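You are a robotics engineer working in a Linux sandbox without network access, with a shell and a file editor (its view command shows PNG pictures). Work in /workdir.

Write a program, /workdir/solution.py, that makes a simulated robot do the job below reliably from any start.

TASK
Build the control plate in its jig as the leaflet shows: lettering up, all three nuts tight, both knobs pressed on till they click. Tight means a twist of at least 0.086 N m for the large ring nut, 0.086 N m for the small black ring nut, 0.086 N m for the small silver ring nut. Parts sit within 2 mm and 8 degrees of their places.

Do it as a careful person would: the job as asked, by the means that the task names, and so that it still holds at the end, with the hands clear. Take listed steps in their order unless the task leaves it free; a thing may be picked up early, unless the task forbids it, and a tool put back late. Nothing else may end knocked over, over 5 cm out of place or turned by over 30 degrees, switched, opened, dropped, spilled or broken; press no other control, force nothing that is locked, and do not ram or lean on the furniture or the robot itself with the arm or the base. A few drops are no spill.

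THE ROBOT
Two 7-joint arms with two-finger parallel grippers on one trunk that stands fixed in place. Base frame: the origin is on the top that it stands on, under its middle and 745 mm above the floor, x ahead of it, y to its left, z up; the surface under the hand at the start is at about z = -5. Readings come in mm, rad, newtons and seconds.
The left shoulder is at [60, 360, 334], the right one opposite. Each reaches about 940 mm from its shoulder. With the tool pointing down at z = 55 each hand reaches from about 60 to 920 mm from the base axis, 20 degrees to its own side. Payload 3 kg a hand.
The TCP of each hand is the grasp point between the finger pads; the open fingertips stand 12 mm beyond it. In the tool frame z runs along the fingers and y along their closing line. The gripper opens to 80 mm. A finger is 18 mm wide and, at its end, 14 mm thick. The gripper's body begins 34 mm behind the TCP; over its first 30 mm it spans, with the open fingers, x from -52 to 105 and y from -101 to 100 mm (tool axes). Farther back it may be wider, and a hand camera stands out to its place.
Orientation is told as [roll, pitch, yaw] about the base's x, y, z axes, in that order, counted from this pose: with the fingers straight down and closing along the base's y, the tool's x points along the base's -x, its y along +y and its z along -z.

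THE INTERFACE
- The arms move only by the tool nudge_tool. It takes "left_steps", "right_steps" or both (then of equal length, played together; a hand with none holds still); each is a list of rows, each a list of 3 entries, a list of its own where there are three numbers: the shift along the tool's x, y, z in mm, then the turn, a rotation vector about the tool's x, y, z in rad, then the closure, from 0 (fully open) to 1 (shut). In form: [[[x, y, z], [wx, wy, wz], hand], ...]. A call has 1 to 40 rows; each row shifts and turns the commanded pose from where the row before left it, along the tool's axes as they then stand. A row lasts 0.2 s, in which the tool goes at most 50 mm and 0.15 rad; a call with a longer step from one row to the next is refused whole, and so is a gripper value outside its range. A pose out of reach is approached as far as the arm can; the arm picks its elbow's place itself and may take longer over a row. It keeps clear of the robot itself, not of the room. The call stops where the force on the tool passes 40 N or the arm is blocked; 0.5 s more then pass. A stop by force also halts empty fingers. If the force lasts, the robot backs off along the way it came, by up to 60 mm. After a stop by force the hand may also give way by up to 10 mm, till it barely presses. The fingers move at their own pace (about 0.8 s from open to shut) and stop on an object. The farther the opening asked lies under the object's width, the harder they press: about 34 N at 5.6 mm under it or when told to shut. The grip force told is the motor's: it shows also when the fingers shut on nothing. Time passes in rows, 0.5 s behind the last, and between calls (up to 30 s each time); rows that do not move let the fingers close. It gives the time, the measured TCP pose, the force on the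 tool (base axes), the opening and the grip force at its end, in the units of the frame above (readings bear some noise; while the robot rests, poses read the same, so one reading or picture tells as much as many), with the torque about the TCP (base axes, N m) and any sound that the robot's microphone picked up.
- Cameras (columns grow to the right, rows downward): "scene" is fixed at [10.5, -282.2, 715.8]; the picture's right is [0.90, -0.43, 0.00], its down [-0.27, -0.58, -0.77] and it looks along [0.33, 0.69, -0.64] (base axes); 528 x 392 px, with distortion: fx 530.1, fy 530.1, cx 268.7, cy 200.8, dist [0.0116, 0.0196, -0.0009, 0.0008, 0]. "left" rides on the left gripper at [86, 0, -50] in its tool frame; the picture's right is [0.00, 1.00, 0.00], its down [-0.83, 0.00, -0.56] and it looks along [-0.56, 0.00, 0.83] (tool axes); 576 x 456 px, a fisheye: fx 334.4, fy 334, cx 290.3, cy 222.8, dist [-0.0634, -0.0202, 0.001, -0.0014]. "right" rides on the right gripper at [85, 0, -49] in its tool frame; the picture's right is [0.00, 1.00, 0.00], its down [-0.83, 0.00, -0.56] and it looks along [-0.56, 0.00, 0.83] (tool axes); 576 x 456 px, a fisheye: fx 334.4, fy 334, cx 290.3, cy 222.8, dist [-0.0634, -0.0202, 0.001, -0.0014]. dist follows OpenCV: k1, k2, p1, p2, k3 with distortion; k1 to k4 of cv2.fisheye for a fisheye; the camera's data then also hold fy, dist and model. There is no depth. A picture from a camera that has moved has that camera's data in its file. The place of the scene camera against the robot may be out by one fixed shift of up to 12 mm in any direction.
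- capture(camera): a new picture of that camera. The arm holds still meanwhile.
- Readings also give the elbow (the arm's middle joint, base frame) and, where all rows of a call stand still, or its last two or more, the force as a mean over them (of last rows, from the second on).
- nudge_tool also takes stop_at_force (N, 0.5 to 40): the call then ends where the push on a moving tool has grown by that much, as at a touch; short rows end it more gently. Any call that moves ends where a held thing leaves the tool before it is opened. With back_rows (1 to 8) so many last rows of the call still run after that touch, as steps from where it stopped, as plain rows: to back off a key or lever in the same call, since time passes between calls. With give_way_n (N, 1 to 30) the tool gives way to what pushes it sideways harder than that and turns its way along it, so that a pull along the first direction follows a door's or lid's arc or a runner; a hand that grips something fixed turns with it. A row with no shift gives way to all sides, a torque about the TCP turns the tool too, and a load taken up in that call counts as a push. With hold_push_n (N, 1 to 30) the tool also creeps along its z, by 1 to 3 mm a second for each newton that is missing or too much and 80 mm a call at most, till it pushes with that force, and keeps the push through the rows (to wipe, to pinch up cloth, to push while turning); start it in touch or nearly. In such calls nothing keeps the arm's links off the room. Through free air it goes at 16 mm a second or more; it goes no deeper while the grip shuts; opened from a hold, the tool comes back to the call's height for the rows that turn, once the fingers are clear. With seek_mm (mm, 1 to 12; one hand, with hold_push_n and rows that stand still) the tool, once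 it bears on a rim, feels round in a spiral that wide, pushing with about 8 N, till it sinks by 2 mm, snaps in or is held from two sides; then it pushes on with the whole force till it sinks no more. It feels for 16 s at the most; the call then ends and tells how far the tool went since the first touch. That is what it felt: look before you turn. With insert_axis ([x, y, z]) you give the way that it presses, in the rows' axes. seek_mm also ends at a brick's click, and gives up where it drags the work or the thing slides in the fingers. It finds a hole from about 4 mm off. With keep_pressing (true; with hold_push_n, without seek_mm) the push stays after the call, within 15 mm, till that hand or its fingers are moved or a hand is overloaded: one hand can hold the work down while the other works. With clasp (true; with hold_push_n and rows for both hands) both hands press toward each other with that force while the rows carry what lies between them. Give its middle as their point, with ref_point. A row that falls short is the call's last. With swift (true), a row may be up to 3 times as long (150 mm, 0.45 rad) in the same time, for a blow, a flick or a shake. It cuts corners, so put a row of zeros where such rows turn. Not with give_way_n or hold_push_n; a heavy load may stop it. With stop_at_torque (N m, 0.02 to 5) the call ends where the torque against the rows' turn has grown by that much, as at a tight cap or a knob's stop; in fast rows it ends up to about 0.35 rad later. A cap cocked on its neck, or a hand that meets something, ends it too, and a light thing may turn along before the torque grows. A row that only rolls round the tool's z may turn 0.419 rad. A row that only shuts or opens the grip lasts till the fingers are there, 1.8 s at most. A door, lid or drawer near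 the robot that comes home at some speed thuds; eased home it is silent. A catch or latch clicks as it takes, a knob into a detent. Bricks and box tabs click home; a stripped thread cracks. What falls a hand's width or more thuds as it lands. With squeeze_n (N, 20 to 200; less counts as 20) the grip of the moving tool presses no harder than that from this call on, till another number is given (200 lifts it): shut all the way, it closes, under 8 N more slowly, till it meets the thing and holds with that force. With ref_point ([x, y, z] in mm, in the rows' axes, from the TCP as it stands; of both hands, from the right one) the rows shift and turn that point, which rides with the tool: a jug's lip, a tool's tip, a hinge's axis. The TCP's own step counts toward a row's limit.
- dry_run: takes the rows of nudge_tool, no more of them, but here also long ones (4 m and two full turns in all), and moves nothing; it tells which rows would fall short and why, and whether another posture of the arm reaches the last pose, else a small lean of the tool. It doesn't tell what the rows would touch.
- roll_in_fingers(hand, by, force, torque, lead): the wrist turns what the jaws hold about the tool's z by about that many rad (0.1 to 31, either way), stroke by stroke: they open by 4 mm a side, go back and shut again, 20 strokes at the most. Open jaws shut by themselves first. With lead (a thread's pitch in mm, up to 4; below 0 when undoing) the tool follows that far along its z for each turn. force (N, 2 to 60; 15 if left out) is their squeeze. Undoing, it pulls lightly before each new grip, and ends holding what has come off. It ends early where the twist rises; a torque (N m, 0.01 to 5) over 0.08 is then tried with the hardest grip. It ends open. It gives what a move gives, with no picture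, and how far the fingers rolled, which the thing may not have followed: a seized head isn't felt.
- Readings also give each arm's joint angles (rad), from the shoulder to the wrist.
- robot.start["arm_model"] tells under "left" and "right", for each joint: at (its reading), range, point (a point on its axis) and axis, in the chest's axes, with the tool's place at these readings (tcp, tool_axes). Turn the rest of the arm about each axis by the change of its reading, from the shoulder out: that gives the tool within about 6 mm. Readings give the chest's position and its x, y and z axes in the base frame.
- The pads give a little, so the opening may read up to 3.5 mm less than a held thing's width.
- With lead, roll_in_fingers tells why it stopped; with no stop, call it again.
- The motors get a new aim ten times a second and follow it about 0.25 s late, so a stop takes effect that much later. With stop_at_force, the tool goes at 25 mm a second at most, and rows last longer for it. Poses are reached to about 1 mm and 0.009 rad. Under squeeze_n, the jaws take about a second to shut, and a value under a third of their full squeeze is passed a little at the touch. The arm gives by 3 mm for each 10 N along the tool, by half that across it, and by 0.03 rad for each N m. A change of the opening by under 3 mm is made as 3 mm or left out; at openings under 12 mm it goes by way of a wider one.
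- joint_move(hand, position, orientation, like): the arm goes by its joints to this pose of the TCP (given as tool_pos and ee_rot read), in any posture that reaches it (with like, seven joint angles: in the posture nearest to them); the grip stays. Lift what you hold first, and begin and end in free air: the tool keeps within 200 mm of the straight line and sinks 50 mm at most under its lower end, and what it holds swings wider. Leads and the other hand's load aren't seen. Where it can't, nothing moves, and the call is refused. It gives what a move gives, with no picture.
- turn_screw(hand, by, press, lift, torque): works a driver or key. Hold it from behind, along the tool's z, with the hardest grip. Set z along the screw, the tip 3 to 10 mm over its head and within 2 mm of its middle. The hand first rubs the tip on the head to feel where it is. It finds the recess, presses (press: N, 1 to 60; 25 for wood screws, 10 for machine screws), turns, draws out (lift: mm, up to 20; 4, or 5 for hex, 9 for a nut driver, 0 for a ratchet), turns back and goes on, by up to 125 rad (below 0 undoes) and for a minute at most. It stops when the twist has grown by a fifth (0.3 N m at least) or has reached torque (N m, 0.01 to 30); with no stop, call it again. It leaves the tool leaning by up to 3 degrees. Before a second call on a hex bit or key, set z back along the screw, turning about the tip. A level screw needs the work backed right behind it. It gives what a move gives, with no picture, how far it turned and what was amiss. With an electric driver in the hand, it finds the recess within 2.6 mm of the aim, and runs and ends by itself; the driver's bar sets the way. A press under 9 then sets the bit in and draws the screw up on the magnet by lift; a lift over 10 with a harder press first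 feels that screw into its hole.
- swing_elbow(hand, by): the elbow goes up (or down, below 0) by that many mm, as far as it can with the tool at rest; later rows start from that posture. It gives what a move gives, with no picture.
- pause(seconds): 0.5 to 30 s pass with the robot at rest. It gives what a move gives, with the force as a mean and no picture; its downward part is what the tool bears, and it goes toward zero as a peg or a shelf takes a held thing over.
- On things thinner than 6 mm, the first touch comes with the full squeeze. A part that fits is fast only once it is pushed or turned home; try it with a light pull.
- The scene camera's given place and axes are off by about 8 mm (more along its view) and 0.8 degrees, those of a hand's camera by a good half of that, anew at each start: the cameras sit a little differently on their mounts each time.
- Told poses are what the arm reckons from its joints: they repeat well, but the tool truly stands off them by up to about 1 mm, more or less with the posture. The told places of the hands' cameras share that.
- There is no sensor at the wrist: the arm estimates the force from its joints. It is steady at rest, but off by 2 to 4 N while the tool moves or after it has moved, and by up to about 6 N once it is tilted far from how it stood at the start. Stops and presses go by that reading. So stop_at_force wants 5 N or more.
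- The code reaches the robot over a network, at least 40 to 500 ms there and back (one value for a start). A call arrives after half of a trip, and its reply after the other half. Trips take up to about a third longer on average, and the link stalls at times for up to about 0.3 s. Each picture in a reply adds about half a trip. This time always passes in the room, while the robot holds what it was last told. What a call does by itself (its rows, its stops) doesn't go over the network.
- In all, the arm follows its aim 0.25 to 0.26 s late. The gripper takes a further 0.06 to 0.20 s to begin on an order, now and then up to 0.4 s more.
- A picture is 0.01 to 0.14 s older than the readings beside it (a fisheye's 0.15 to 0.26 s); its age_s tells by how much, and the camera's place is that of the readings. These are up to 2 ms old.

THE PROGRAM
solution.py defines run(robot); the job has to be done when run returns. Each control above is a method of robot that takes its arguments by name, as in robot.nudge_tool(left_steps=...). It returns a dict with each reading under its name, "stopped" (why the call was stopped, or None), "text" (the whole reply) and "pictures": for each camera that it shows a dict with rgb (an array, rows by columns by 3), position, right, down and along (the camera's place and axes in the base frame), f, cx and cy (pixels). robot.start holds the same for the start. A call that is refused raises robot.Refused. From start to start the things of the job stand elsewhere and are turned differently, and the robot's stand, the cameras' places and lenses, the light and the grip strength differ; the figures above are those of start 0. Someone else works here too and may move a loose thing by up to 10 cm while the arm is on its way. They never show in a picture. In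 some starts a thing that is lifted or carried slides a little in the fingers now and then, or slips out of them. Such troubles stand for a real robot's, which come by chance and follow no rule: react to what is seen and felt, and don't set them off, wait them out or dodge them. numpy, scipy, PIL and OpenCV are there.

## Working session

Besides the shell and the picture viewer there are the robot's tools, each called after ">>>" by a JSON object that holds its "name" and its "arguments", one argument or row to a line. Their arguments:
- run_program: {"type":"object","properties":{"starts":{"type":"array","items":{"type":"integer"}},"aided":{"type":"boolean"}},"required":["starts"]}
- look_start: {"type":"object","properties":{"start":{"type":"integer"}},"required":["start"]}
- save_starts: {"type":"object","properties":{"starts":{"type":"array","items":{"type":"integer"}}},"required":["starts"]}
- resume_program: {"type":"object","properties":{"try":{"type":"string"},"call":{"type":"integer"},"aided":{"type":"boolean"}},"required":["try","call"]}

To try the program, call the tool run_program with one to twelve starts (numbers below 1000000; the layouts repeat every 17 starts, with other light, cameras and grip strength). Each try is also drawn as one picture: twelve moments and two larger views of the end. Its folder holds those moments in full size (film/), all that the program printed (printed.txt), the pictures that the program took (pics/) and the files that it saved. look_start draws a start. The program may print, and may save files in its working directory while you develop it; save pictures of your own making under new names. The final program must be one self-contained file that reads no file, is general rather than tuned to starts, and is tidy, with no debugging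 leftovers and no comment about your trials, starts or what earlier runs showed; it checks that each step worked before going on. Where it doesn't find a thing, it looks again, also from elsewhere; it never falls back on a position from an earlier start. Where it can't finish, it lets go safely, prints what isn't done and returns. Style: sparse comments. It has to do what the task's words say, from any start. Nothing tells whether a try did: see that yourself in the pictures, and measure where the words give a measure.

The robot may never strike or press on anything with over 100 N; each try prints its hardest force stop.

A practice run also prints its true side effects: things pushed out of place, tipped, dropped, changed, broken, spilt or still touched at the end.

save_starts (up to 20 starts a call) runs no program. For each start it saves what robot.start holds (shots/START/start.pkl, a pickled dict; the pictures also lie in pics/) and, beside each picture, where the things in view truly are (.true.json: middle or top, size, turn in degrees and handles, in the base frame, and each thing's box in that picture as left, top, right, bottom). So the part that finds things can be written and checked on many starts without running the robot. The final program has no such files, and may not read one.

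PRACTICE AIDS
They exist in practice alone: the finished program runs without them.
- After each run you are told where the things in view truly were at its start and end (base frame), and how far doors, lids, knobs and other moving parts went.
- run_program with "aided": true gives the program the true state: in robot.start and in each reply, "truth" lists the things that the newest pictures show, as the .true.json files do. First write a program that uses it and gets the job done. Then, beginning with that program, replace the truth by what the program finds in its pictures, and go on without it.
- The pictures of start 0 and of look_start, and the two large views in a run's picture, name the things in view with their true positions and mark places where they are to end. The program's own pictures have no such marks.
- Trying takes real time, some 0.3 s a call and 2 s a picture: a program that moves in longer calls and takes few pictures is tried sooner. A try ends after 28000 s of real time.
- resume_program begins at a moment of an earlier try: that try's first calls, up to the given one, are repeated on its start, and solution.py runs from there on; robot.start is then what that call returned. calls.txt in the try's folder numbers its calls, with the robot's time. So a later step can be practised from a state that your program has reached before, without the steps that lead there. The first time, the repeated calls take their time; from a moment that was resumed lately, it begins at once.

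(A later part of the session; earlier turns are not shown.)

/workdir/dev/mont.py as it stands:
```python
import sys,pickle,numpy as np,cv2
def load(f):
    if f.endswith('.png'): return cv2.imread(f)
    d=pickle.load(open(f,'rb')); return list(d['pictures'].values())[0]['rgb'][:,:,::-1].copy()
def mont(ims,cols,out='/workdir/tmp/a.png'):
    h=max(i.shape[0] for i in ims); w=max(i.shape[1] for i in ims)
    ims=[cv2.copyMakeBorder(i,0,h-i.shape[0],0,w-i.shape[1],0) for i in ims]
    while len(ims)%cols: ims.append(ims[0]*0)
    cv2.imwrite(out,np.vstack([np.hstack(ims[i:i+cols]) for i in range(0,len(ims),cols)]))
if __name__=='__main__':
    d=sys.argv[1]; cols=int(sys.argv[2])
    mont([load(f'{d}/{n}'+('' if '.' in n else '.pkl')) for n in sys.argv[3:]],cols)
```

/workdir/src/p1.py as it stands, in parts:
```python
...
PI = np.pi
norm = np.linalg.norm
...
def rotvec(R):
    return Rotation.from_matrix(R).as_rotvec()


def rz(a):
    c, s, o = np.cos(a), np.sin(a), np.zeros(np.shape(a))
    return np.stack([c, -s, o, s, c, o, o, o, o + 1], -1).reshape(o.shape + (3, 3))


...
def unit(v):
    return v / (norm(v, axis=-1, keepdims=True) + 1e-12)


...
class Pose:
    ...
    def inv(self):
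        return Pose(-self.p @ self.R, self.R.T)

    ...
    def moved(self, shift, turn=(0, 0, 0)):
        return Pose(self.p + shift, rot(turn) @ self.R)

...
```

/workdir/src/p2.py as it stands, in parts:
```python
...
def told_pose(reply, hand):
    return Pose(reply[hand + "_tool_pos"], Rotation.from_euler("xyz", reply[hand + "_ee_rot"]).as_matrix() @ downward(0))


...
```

View /workdir/tmp/a.png

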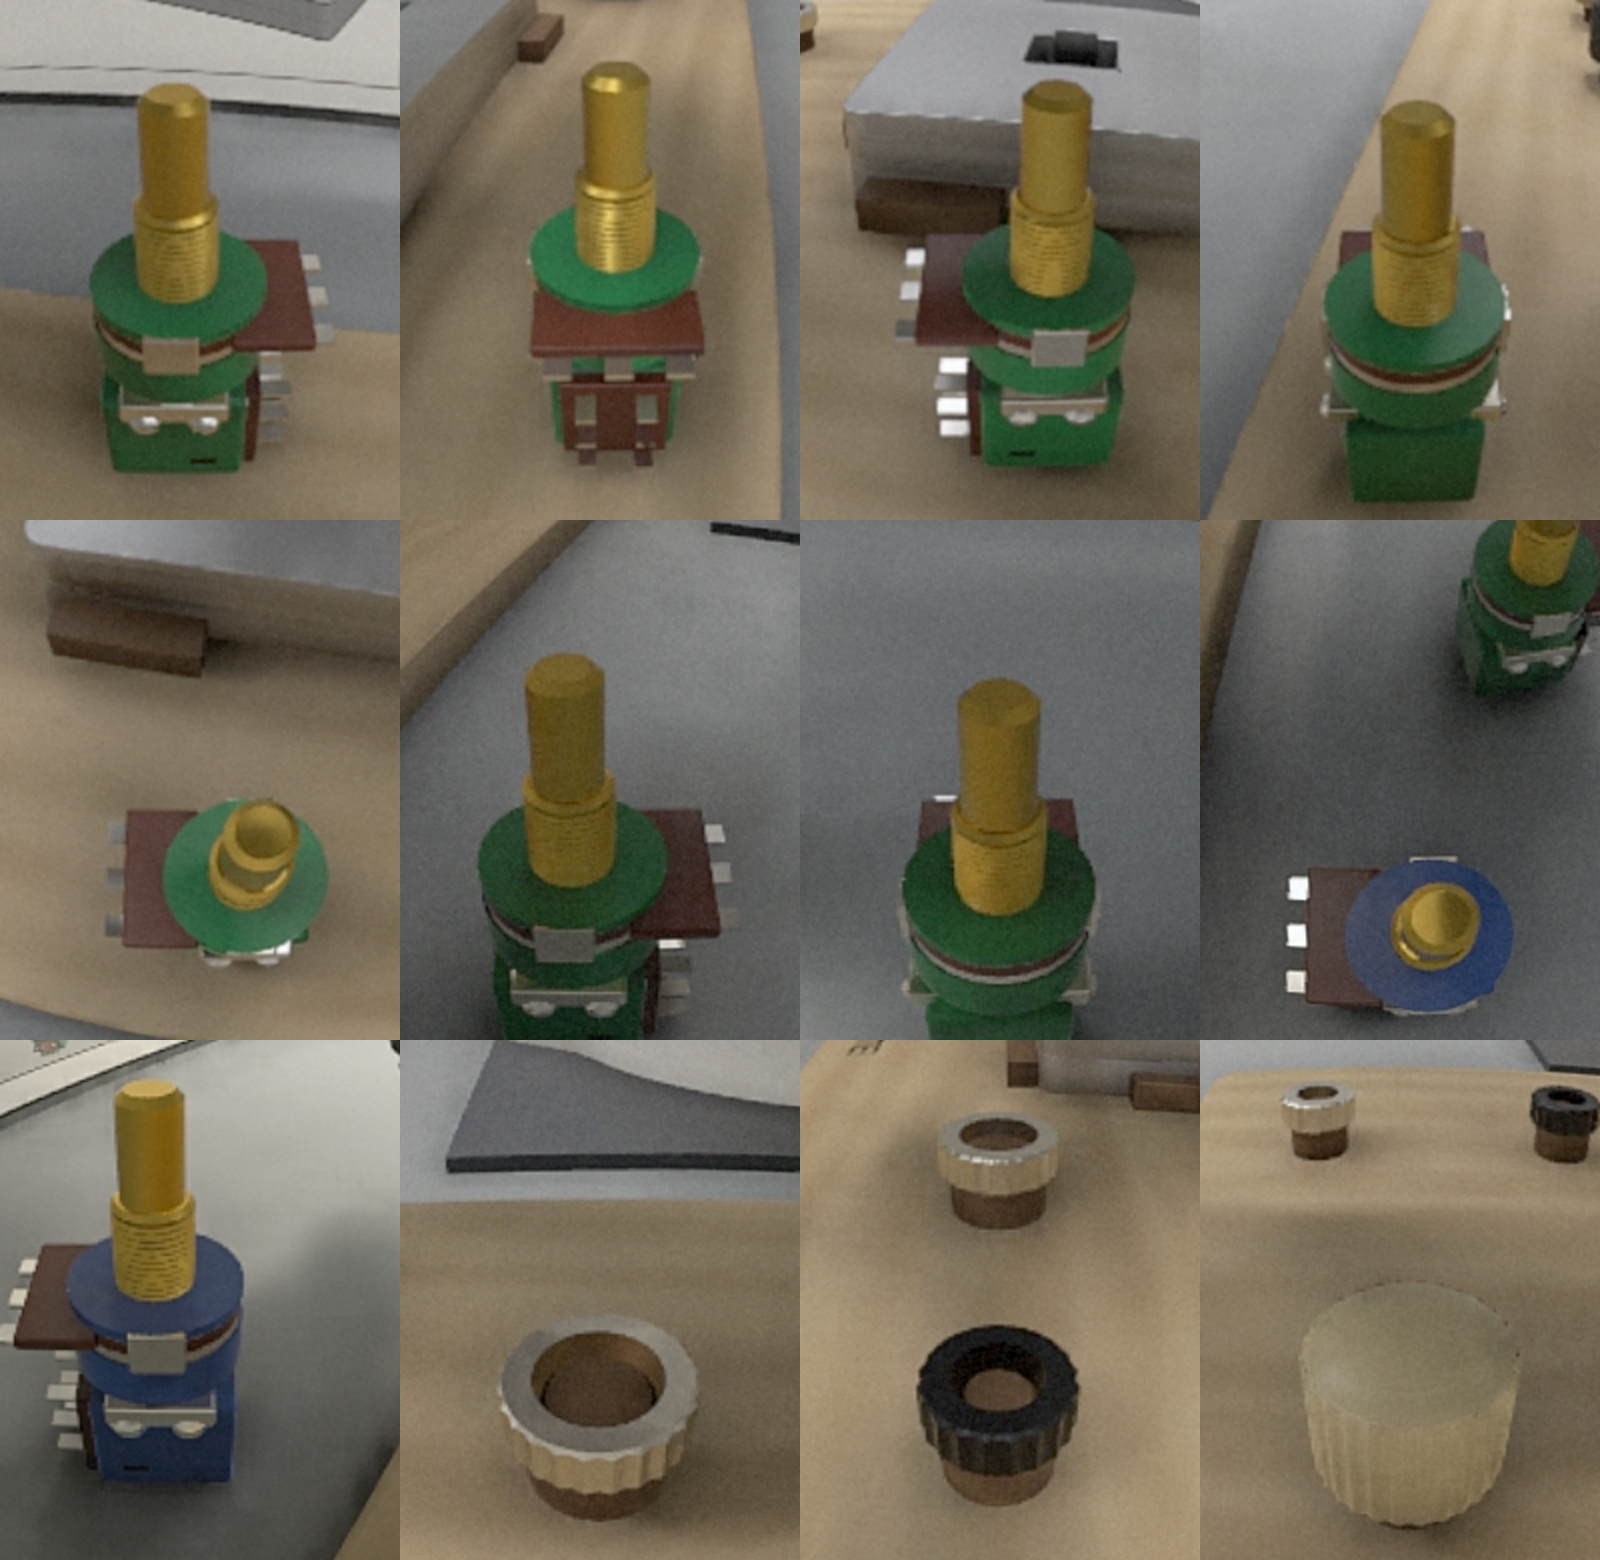

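```bash
cd /workdir/dev; grep capture ../runs/007_start14/log.txt | cut -d' ' -f1 | tr '\n' ' '; python3 -c "
from mont import *
def z(f,x,y,w,h,k=4):
    im=load('../runs/007_start'+f+'.pkl')[y:y+h,x:x+w]; im=(255*(im/255.)**0.6).astype('uint8'); return cv2.resize(im,None,fx=k,fy=k,interpolation=cv2.INTER_CUBIC)
mont([z('14/c024',80,290,420,150),z('14/c028',80,290,420,150),np.hstack([load('../runs/007_start%s/c003.pkl'%s) for s in (1,4,14)])],1)
"
```

```text
3 5 7 10 19 22 24 26 28 30 32 35 37 41 44 48 52 55 
```

View /workdir/tmp/a.png

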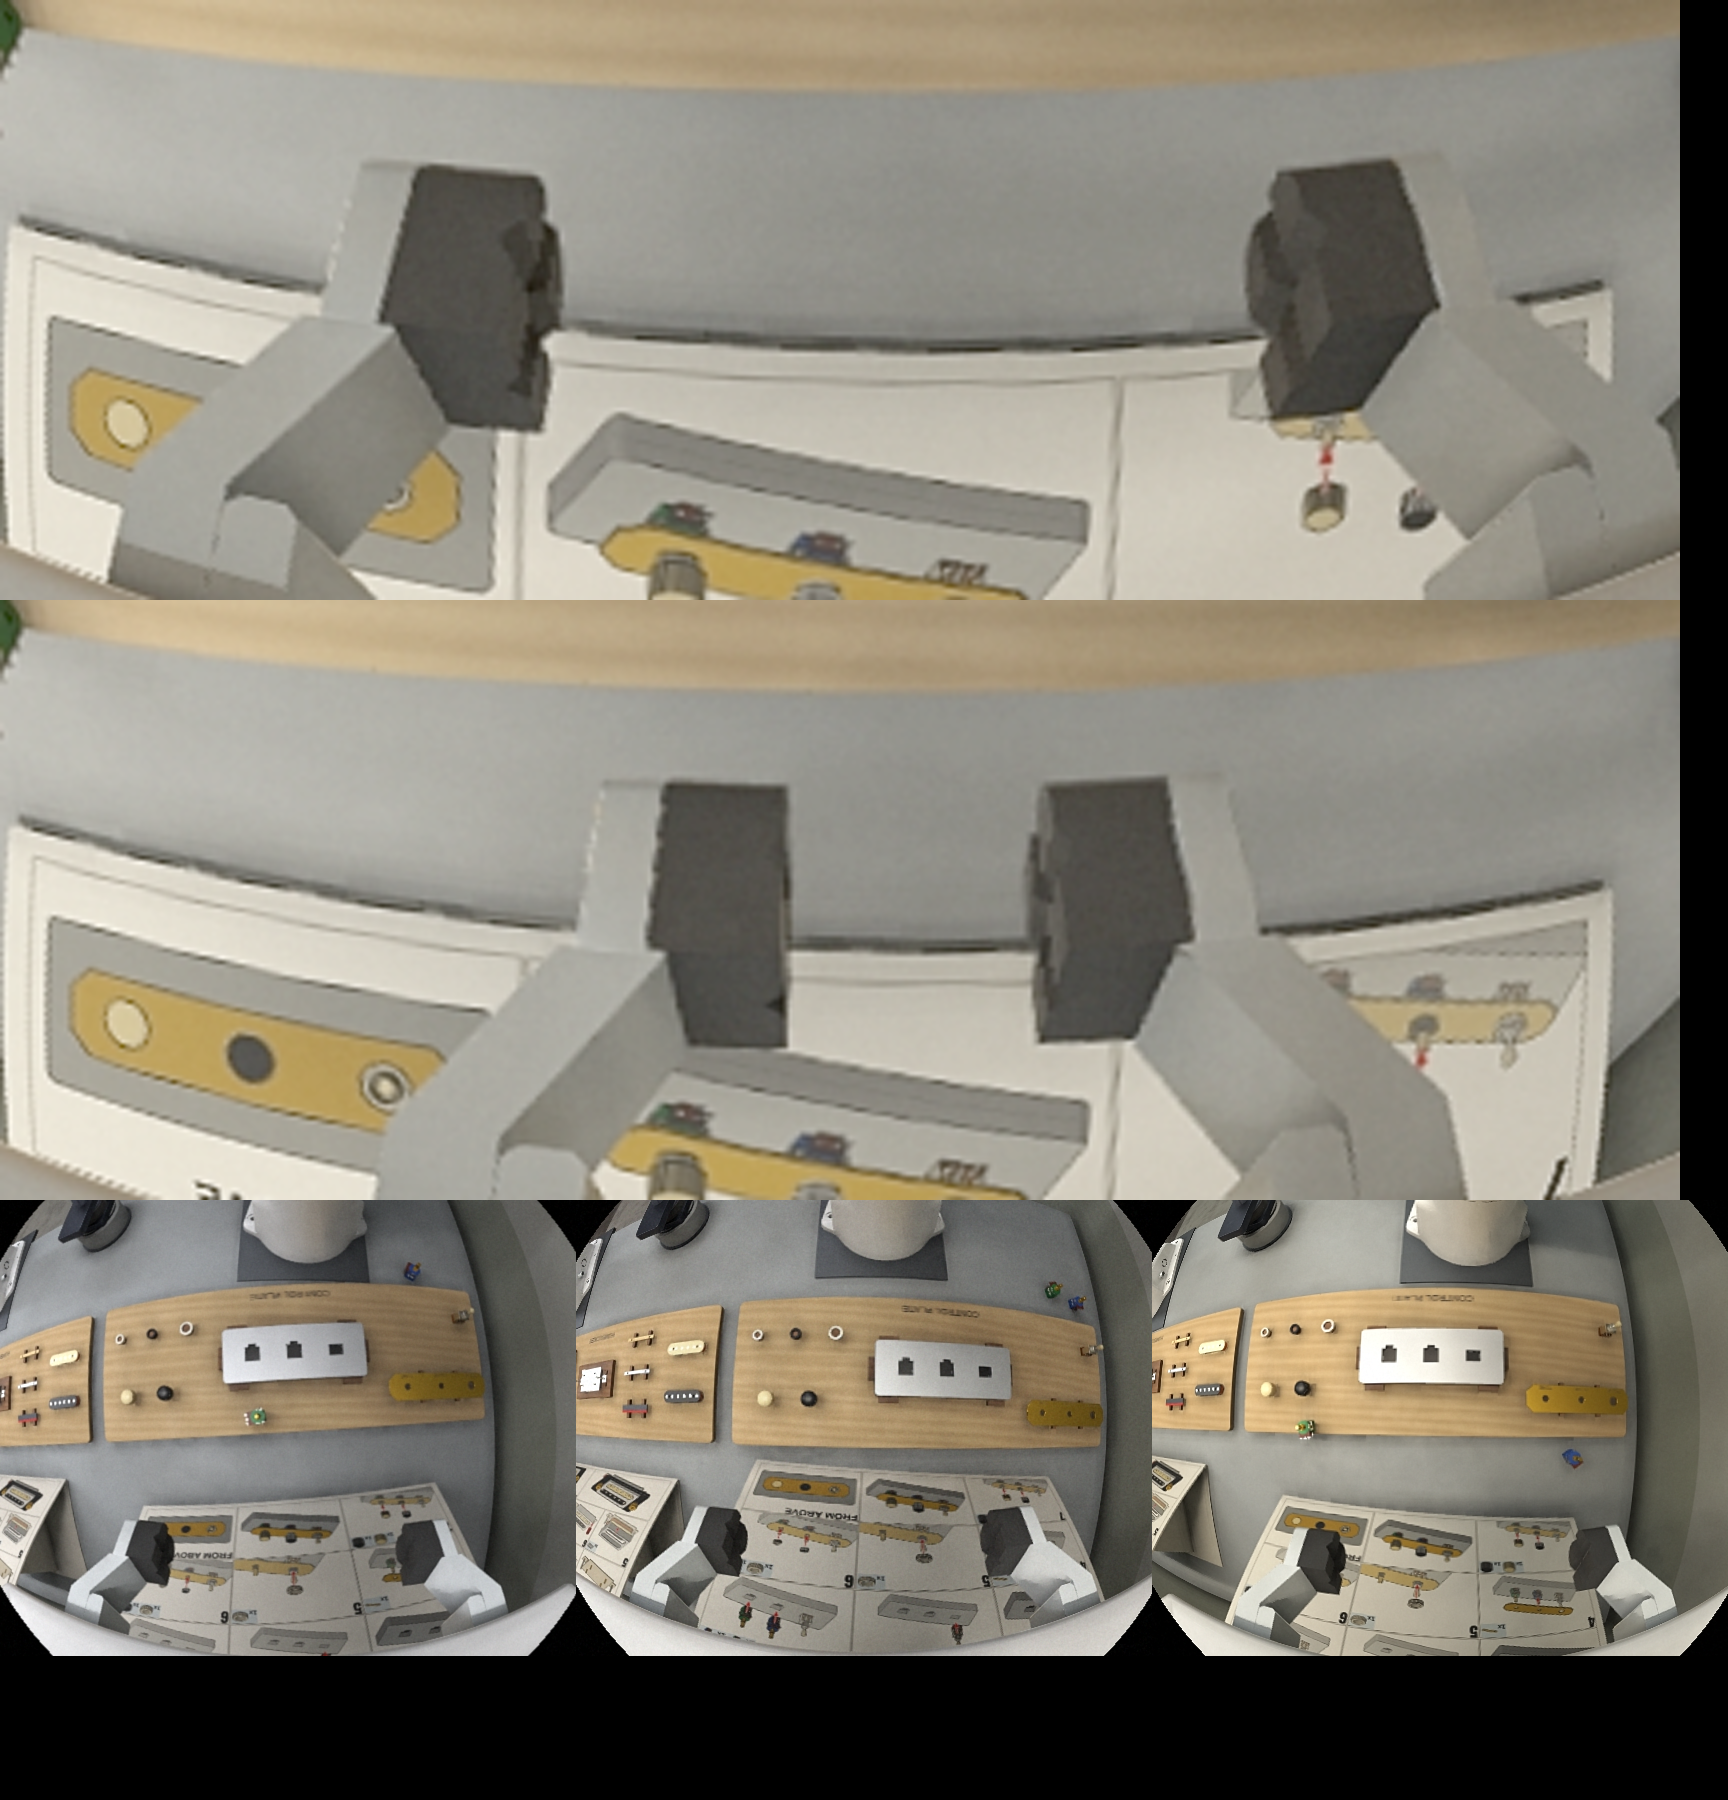

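```bash
cd /workdir/src; cat > p3.py <<'EOF'


# ---------------------------------------------------------------- shapes

# For each colour, a direction in RGB in which it stands out from its surroundings.
CONTRAST = {"blue": (-.7, -.3, 1), "green": (-1, 1.1, -.2), "brass": (.4, .4, -1.3), "brown": (.8, -1.3, .2),
            "black": (-.4, -.4, -.4), "hole": (-.4, -.4, -.4), "silver": (-.4, 0, .8), "cream": (-.8, 1, 0),
            "mirror": (0, 0, 0), None: (0, 0, 0)}


class Solid:
    """A convex outline drawn up along z, tapering if asked."""

    def __init__(self, outline, z0, z1, colour, ends=None, taper=1.0):
        outline = np.array(outline, float)
        n = len(outline)
        low, high = np.c_[outline, np.full(n, z0)], np.c_[outline * taper, np.full(n, z1)]
        self.corners = np.vstack([low, high])
        self.normals = np.vstack([unit(np.cross(np.roll(low, -1, 0) - low, high - low)), [0, 0, -1], [0, 0, 1]])
        self.offsets = np.r_[(self.normals[:n] * low).sum(1), -z0, z1]
        self.colours = [list(CONTRAST).index(c) for c in [colour] * n + [ends or colour] * 2]
        self.edges = [(high[i], high[(i + 1) % n]) for i in range(n)]
        if z1 - z0 > 0.1:
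            self.edges += [(low[i], low[(i + 1) % n]) for i in range(n)] + list(zip(low, high))


def box(x0, x1, y0, y1, *rest, **more):
    return Solid([(x0, y0), (x1, y0), (x1, y1), (x0, y1)], *rest, **more)


def rod(radius, *rest, x=0.0, **more):
    a = np.arange(24) * PI / 12
    return Solid(np.c_[x + radius * np.cos(a), radius * np.sin(a)], *rest, **more)


class Shape:
    def __init__(self, solids, spacing=1.0):
        self.solids = solids
        self.corners = np.vstack([s.corners for s in solids])
        self.low, self.high = self.corners.min(0), self.corners.max(0)
        self.middle = np.array([0, 0, (self.low[2] + self.high[2]) / 2])
        self.radius = norm(self.corners - self.middle, axis=1).max()
        samples = [(a + (b - a) * (k + .5) / n, unit(b - a), i) for i, s in enumerate(solids) for a, b in s.edges
                   for n in [max(1, round(norm(b - a) / spacing))] for k in range(n)]
        self.points, self.tangents, self.owner = map(np.array, zip(*samples))

    def cast(self, eye, rays):
        """Depth, solid and colour that each ray meets first."""
        depth, solid = np.full(len(rays), np.inf), np.full(len(rays), -1)
        colour = solid.copy()
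        for i, s in enumerate(self.solids):
            slope = rays @ s.normals.T
            t = (s.offsets - s.normals @ eye) / np.where(slope == 0, 1e-12, slope)
            entries = np.where(slope < 0, t, -np.inf)
            enter = entries.max(1)
            hit = (enter < np.where(slope < 0, np.inf, t).min(1)) & (enter < depth) & (enter > 0)
            depth[hit], solid[hit], colour[hit] = enter[hit], i, np.take(s.colours, entries[hit].argmax(1))
        return depth, solid, colour

    def outline(self, eye):
        """Visible points where two colours meet, with tangents, sideways directions and the contrast across."""
        to = self.points - eye
        across = unit(np.cross(to, self.tangents))
        (d0, s0, c0), (d1, s1, c1) = (self.cast(eye, unit(to + e * across)) for e in (-0.02, 0.02))
        keep = (c0 != c1) & ((s0 == self.owner) | (s1 == self.owner)) & (np.minimum(d0, d1) > norm(to, axis=1) - 2)
        contrast = np.array(list(CONTRAST.values()))
        return self.points[keep], self.tangents[keep], across[keep], (contrast[c1] - contrast[c0])[keep]


# ---------------------------------------------------------------- seeing

class View:
    """A fisheye picture from the hand camera; mount is the camera's true pose on the tool."""

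    def __init__(self, picture, tool, mount, opening):
        self.rgb = np.asarray(picture["rgb"], np.float32)
        self.focal = np.array([picture["f"], picture["fy"]])
        self.centre = np.array([picture["cx"], picture["cy"]])
        self.bend = np.r_[np.array(picture["dist"])[3::-1], 1]
        self.tool, self.mount, self.opening = tool, mount, opening

    @property
    def camera(self):
        return self.tool @ self.mount

    def pixels(self, v):
        r = np.hypot(v[..., 0], v[..., 1]) + 1e-9
        angle = np.minimum(np.arctan2(r, v[..., 2]), 1.3)
        return v[..., :2] * (angle * np.polyval(self.bend, angle ** 2) / r)[..., None] * self.focal + self.centre

    def project(self, points):
        return self.pixels(self.camera.inv(points))

    def sample(self, uv, image=None):
        uv = uv.astype(np.float32)
        return cv2.remap(self.rgb if image is None else image, uv[..., 0], uv[..., 1], cv2.INTER_LINEAR,
                         borderMode=cv2.BORDER_REPLICATE)

    def inside(self, uv, border=4):
        size = np.array(self.rgb.shape[1::-1])
        return ((uv > border) & (uv < size - border)).all(-1) & (norm((uv - self.centre) / self.focal, axis=-1) < 0.92)

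    def match(self, seen, outline, reach):
        """Looks across each outline point for the edge. seen maps the outline into the camera's frame."""
        points, tangents, across, contrast = outline
        uv = self.pixels(seen(points))
        along = unit(self.pixels(seen(points + 0.1 * tangents)) - uv)
        normal = along[:, ::-1] * [1, -1]
        normal *= np.sign(((self.pixels(seen(points + 0.1 * across)) - uv) * normal).sum(1))[:, None]
        steps = np.arange(-reach - 2, reach + 2.01, 0.5)
        line = uv[:, None] + steps[:, None] * normal[:, None]
        profile = sum(self.sample(line + k * along[:, None]) for k in (-1.5, -.5, .5, 1.5)) / 4
        slope = ndimage.gaussian_filter1d(profile, 1.6, axis=1, order=1, mode="nearest") * 2
        strength = norm(slope, axis=2)
        rating = strength * np.where((slope * contrast[:, None]).sum(2) >= 0, 1, 0.3) * np.exp(-(steps / reach) ** 2)
        peaks = (strength >= np.roll(strength, 1, 1)) & (strength > np.roll(strength, -1, 1)) & (abs(steps) <= reach)
        k, rows = np.clip((rating * peaks).argmax(1), 1, len(steps) - 2), np.arange(len(uv))
        a, b, c = (strength[rows, k + i] for i in (-1, 0, 1))
        offset = steps[k] + 0.25 * np.clip((c - a) / np.maximum(2 * b - a - c, 1e-6), -1, 1)
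        clarity = np.clip(b / (1.5 + 0.1 * profile[rows, k].mean(1)), 0, 1) * peaks[rows, k] * self.inside(uv)
        return uv + offset[:, None] * normal, normal, clarity, offset


def solve(links, x, priors, reaches=(6, 4, 2.5, 2)):
    """Fits parameters so that outlines fall on edges. links(x) lists (view, outline function, pose in the camera).

    Returns them with the share of each outline that lies on clear edges.
    """
    for reach in reaches:
        found = []
        for view, outline, seen in links(x):
            edge = outline(view, seen)
            found.append((edge[0], *view.match(seen, edge, reach)) if len(edge[0]) else None)

        def misses(x):
            return [((view.pixels(seen(f[0])) - f[1]) * f[2]).sum(1) if f else np.zeros(0)
                    for (view, _, seen), f in zip(links(x), found)]

        def residuals(x):
            return np.concatenate(misses(x) + [priors(x)])

        clarity = np.concatenate([f[3] if f else [] for f in found])
        for width in (reach, reach / 2, reach / 4):
            r = residuals(x)
            weight = np.r_[clarity / np.sqrt(1 + (r[:len(clarity)] / width) ** 2), np.ones(len(r) - len(clarity))]
            J = np.array([residuals(x + d) - r for d in 1e-5 * np.eye(len(x))]).T * 1e5
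            x = x - np.linalg.lstsq(J * weight[:, None], r * weight, rcond=None)[0]
    return x, [float(np.mean(f[3] * np.exp(-(m / 1.2) ** 2))) if f else 0.0 for m, f in zip(misses(x), found)]
EOF
cat > ../dev/off.py <<'EOF'
import pickle,glob,sys,re,os,time
sys.path.insert(0,'/workdir/dev')
from mont import mont
for f in sorted(glob.glob('/workdir/src/p*.py')): exec(compile(open(f).read(),f,'exec'))
np.set_printoptions(precision=3,suppress=True,linewidth=200)
def ld(run,n): return pickle.load(open(f'/workdir/runs/{run}/c{n:03d}.pkl','rb'))
def caps(run): return sorted(int(f[-7:-4]) for f in glob.glob(f'/workdir/runs/{run}/c???.pkl'))
def campose(p): return Pose(p['position'],Rotation.from_matrix(np.array([p['right'],p['down'],p['along']]).T).as_matrix())
def told_mount(run):
    M=[told_pose(d,'left').inv@campose(d['pictures']['left']) for d in (ld(run,n) for n in caps(run)[:20]) if 'left' in d['pictures']]
    return Pose(np.mean([m.p for m in M],0),Rotation.from_matrix([m.R for m in M]).mean().as_matrix()),M
def draw(view,items,crop=None,k=3,gamma=.7):
    """items: list of point arrays in camera frame"""
    uvs=[view.pixels(p) for p in items]
    if crop is None:
        a=np.vstack(uvs); lo=np.maximum(a.min(0)-15,0).astype(int); hi=np.minimum(a.max(0)+15,[576,456]).astype(int)
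    else: lo,hi=np.array(crop[:2]),np.array(crop[2:])
    im=view.rgb[lo[1]:hi[1],lo[0]:hi[0],::-1]; im=(255*np.clip(im/255.,0,1)**gamma).astype('uint8')
    if k>20: k=k/max(im.shape[:2])
    im=cv2.resize(im,None,fx=k,fy=k,interpolation=cv2.INTER_CUBIC)
    for uv,c in zip(uvs,[(255,0,255),(255,255,0),(0,0,255),(0,255,0)]*5):
        for u in (uv-lo+.5)*k-.5: cv2.circle(im,(int(round(u[0])),int(round(u[1]))),1,c,-1)
    return im
EOF
cat > ../dev/ba.py <<'EOF'
from off import *
runs={'007_start1':[5,8,17,20,22,24,26],'007_start4':[5,7,12,14,17,19,21,23,25],'007_start14':[5,7,10,19,22,24,26,28]}
def seg(a,b,across,con,sp=1.0,trim=1.0):
    a,b=np.array(a,float),np.array(b,float); n=sp; t=unit(b-a)
    return [(a+t*trim+(b-a-2*t*trim)*(k+.5)/n,t,across,con) for k in range(n)]
def jig(s):
    sx,sy,px,py0,py1,nx,ny,pitch,X,Y=s; E=[]; W=(.4,.4,.4); S=(.4,0,-.8)
    def poly(P,c,n):
        P=np.c_[P,np.zeros(len(P))]
        for a,b,m in zip(P,np.roll(P,-1,0),n): E.extend(seg(a,b,np.cross(unit(b-a),[0,0,1]),c,m,1 if c==W else 7))
    poly(np.array([(-sx,-sy),(sx,-sy),(sx,sy),(-sx,sy)])-[pitch,0],W,[10]*4)
    for x in (0,pitch): poly(np.array([(-px,py0),(-nx,py0),(-nx,ny),(nx,ny),(nx,py0),(px,py0),(px,py1),(-px,py1)])+[x,0],W,[2,2,5,2,2,10,10,10])
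    poly([(-X,-Y),(X,-Y),(X,Y),(-X,Y)],S,[40,20,40,20])
    return [np.array(v,float) for v in zip(*E)]
def pads(s,w):
    xf,zt,ya,yb,z0,yc,xr=s; E=[]; W=(.4,.4,.4)
    for g in (-1,1):
        f=lambda x,y,z:(x,g*(w/2+y),z)
        E+=seg(f(xf,1,zt),f(xf,9,zt),(0,0,1),W,8)+seg(f(xf,ya,12),f(xf,yb,-5),(0,g,0),W,12)+seg(f(7,yc,z0),f(-8,yc,z0),(0,g,0),W,6)+seg(f(xr,1,z0),f(xr,8,z0),(-1,0,0),W,8)
    return [np.array(v,float) for v in zip(*E)]
sj=np.array([8.7,6.8,9.15,-8.5,8.5,4.5,-12.8,52,90,35]); sp=np.array([8.7,12,9.5,9.5,-5.7,8.3,-8.7])
V=[];X0=[];B=[];M0=[]
for r,ns in runs.items():
    M,Ms=told_mount(r); print(r,M.p,np.std([m.p for m in Ms],0),np.std([rotvec(m.R@M.R.T) for m in Ms],0))
    T={t['name']:t for t in ld(r,3)['truth']}['alloy jig']
    J=Pose([*T['centre'][:2],T['foot_top_z'][1]],rz(np.radians(T['yaw'])))
    vs=[]
    for n in ns:
        d=ld(r,n); p=d['pictures']['left']; vs.append(View(p,campose(p)@M.inv,M,d['left_opening']))
    def links(x):
        m=M.moved(x[:3],x[3:6]); j=J.moved(x[6:9],[0,0,x[9]])
        return [(v,lambda v,s:jig(sj),(v.tool@m).inv@j) for v in vs[:-3]]
    x,sc=solve(links,np.zeros(10),lambda x:x[:6]/[5,5,5,.008,.008,.008],(20,15,10,6,4,3,2))
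    print(x,np.round(sc,2)); V.append(vs);X0.append(x);B.append(J);M0.append(M)
nv=sum(len(v)-3 for v in V)
def links(x):
    out=[];k=47
    for i,vs in enumerate(V):
        y=x[10*i:10*i+10]; m=M0[i].moved(y[:3],y[3:6]); j=B[i].moved(y[6:9],[0,0,y[9]])
        for v in vs[:-3]:
            out.append((v,'j',(v.tool.moved(x[k:k+3],x[k+3:k+6])@m).inv@j));k+=6
        for v in vs: out.append((v,'p',m.inv))
    return out
x=np.r_[np.concatenate(X0),sj,sp,np.zeros(6*nv)]; x0=x.copy()
sig=np.r_[np.tile([5,5,5,.008,.008,.008,50,50,50,1],3),[1]*7,.001,1,1,[1.]*7,np.tile([.3]*3+[.001]*3,nv)]
def outl(x):
    J=jig(x[30:40]); return [J if k=='j' else pads(x[40:47],v.opening) for v,k,s in links(x)]
for reach in (6,4,3,2):
    F=[v.match(s,o,reach) for (v,k,s),o in zip(links(x),outl(x))]
    def res(x): return [((v.pixels(s(o[0]))-f[0])*f[1]).sum(1)*f[2] for (v,k,s),o,f in zip(links(x),outl(x),F)]
    for it in range(2):
        fn=lambda x:np.r_[np.concatenate(res(x)),(x-x0)/sig]
        r=fn(x); w=1/np.sqrt(1+(r/(reach/4))**2); w[-len(x):]=1
        Jm=np.array([fn(x+d)-r for d in 1e-5*np.eye(len(x))]).T*1e5
        x=x-np.linalg.lstsq(Jm*w[:,None],r*w,rcond=None)[0]
print(x[:30].reshape(3,10)); print(x[30:40],x[40:47]); print(x[47:].reshape(-1,6)*[1,1,1,1e3,1e3,1e3])
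print([(k,round(float(np.median(np.abs(r))*1.48),2)) for (v,k,s),r in zip(links(x),res(x))])
pickle.dump({r:(x[10*i:10*i+10]) for i,r in enumerate(runs)},open('/workdir/tmp/ba.pkl','wb'))
L=links(x);O=outl(x)
mont([draw(L[i][0],[L[i][2](O[i][0])],k=850) for i in (0,2,7,10)],2)
EOF
cd ../dev; grep capture ../runs/007_start4/log.txt | cut -d' ' -f1 | tr '\n' ' ';grep capture ../runs/007_start1/log.txt | cut -d' ' -f1 | tr '\n' ' '; time python3 ba.py
```

```text
3 5 7 12 14 17 19 21 23 25 27 29 32 36 40 43 46 50 3 5 8 17 20 22 24 26 28 30 32 35 37 40 43 50 53 57 007_start1 [ 86.493  -0.681 -51.244] [0.154 0.143 0.127] [0.001 0.001 0.001]
[ 5.255  3.04  -0.255 -0.005 -0.013  0.008  0.185 -0.554 -2.264 -0.002] [0.81 0.71 0.74 0.8 ]
007_start4 [ 86.364  -0.559 -51.207] [0.173 0.201 0.169] [0.001 0.001 0.001]
[-2.327  2.2   -2.702 -0.002 -0.004  0.004  0.038 -0.137  0.202 -0.008] [0.75 0.7  0.81 0.6  0.63 0.78]
007_start14 [ 86.543  -0.532 -51.152] [0.204 0.175 0.193] [0.001 0.001 0.001]
[ 4.979 -5.71  -2.592 -0.003 -0.001  0.006  2.373 -0.416  1.983 -0.019] [0.81 0.75 0.44 0.72 0.54]
[[ 5.195  2.499 -0.978 -0.005 -0.012  0.002  0.04  -0.519 -1.333  0.005]
 [-2.821  0.978 -1.022 -0.005 -0.003 -0.006 -0.17  -0.167 -1.108  0.   ]
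 [ 5.003 -4.615 -1.58   0.002 -0.001  0.002  2.052  0.167  1.588 -0.014]]
[  8.918   6.939   9.315  -8.947   8.901   4.831 -13.013  52.     89.736  34.704] [ 8.805 10.152  9.225  9.436 -5.3    8.    -7.964]
[[-0.208 -0.065  0.317  0.028  0.464 -0.046]
 [-0.121  0.101  0.068 -0.431  0.08  -0.672]
 [ 0.067 -0.433 -0.086 -0.79  -0.115  0.501]
 [ 0.262  0.397 -0.3   -0.156 -0.271  0.056]
 [ 0.28  -0.269  0.244 -0.408 -0.042  0.769]
 [-0.525  0.487 -0.203  0.683  0.459 -0.121]
 [-0.117 -0.336  0.186 -0.547  0.106  0.459]
 [ 0.285  0.241 -0.371 -0.779 -0.884 -0.3  ]
 [ 0.334 -0.304  0.085 -0.12  -0.333  0.563]
 [-0.258  0.182  0.059  0.269  0.158 -1.707]
 [ 0.353  0.046 -0.303 -0.109 -0.489 -0.173]
 [ 0.044 -0.193 -0.145 -0.33  -0.194 -0.314]
 [ 0.194 -1.278  0.278 -1.324 -0.108  1.365]
 [-0.775  0.365  0.05  -0.507  0.766  0.462]
 [ 0.184  1.059  0.12   1.161 -0.097 -1.219]]
[('j', 0.16), ('j', 0.24), ('j', 0.27), ('j', 0.25), ('p', 0.17), ('p', 0.19), ('p', 0.21), ('p', 0.26), ('p', 0.19), ('p', 0.22), ('p', 0.24), ('j', 0.16), ('j', 0.2), ('j', 0.23), ('j', 0.39), ('j', 0.17), ('j', 0.25), ('p', 0.13), ('p', 0.14), ('p', 0.13), ('p', 0.17), ('p', 0.15), ('p', 0.15), ('p', 0.21), ('p', 0.25), ('p', 0.22), ('j', 0.19), ('j', 0.19), ('j', 0.26), ('j', 0.25), ('j', 0.27), ('p', 0.37), ('p', 0.29), ('p', 0.44), ('p', 0.3), ('p', 0.21), ('p', 0.25), ('p', 0.17), ('p', 0.23)]
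real	0m20.793s
user	0m22.466s
sys	0m0.149s
```

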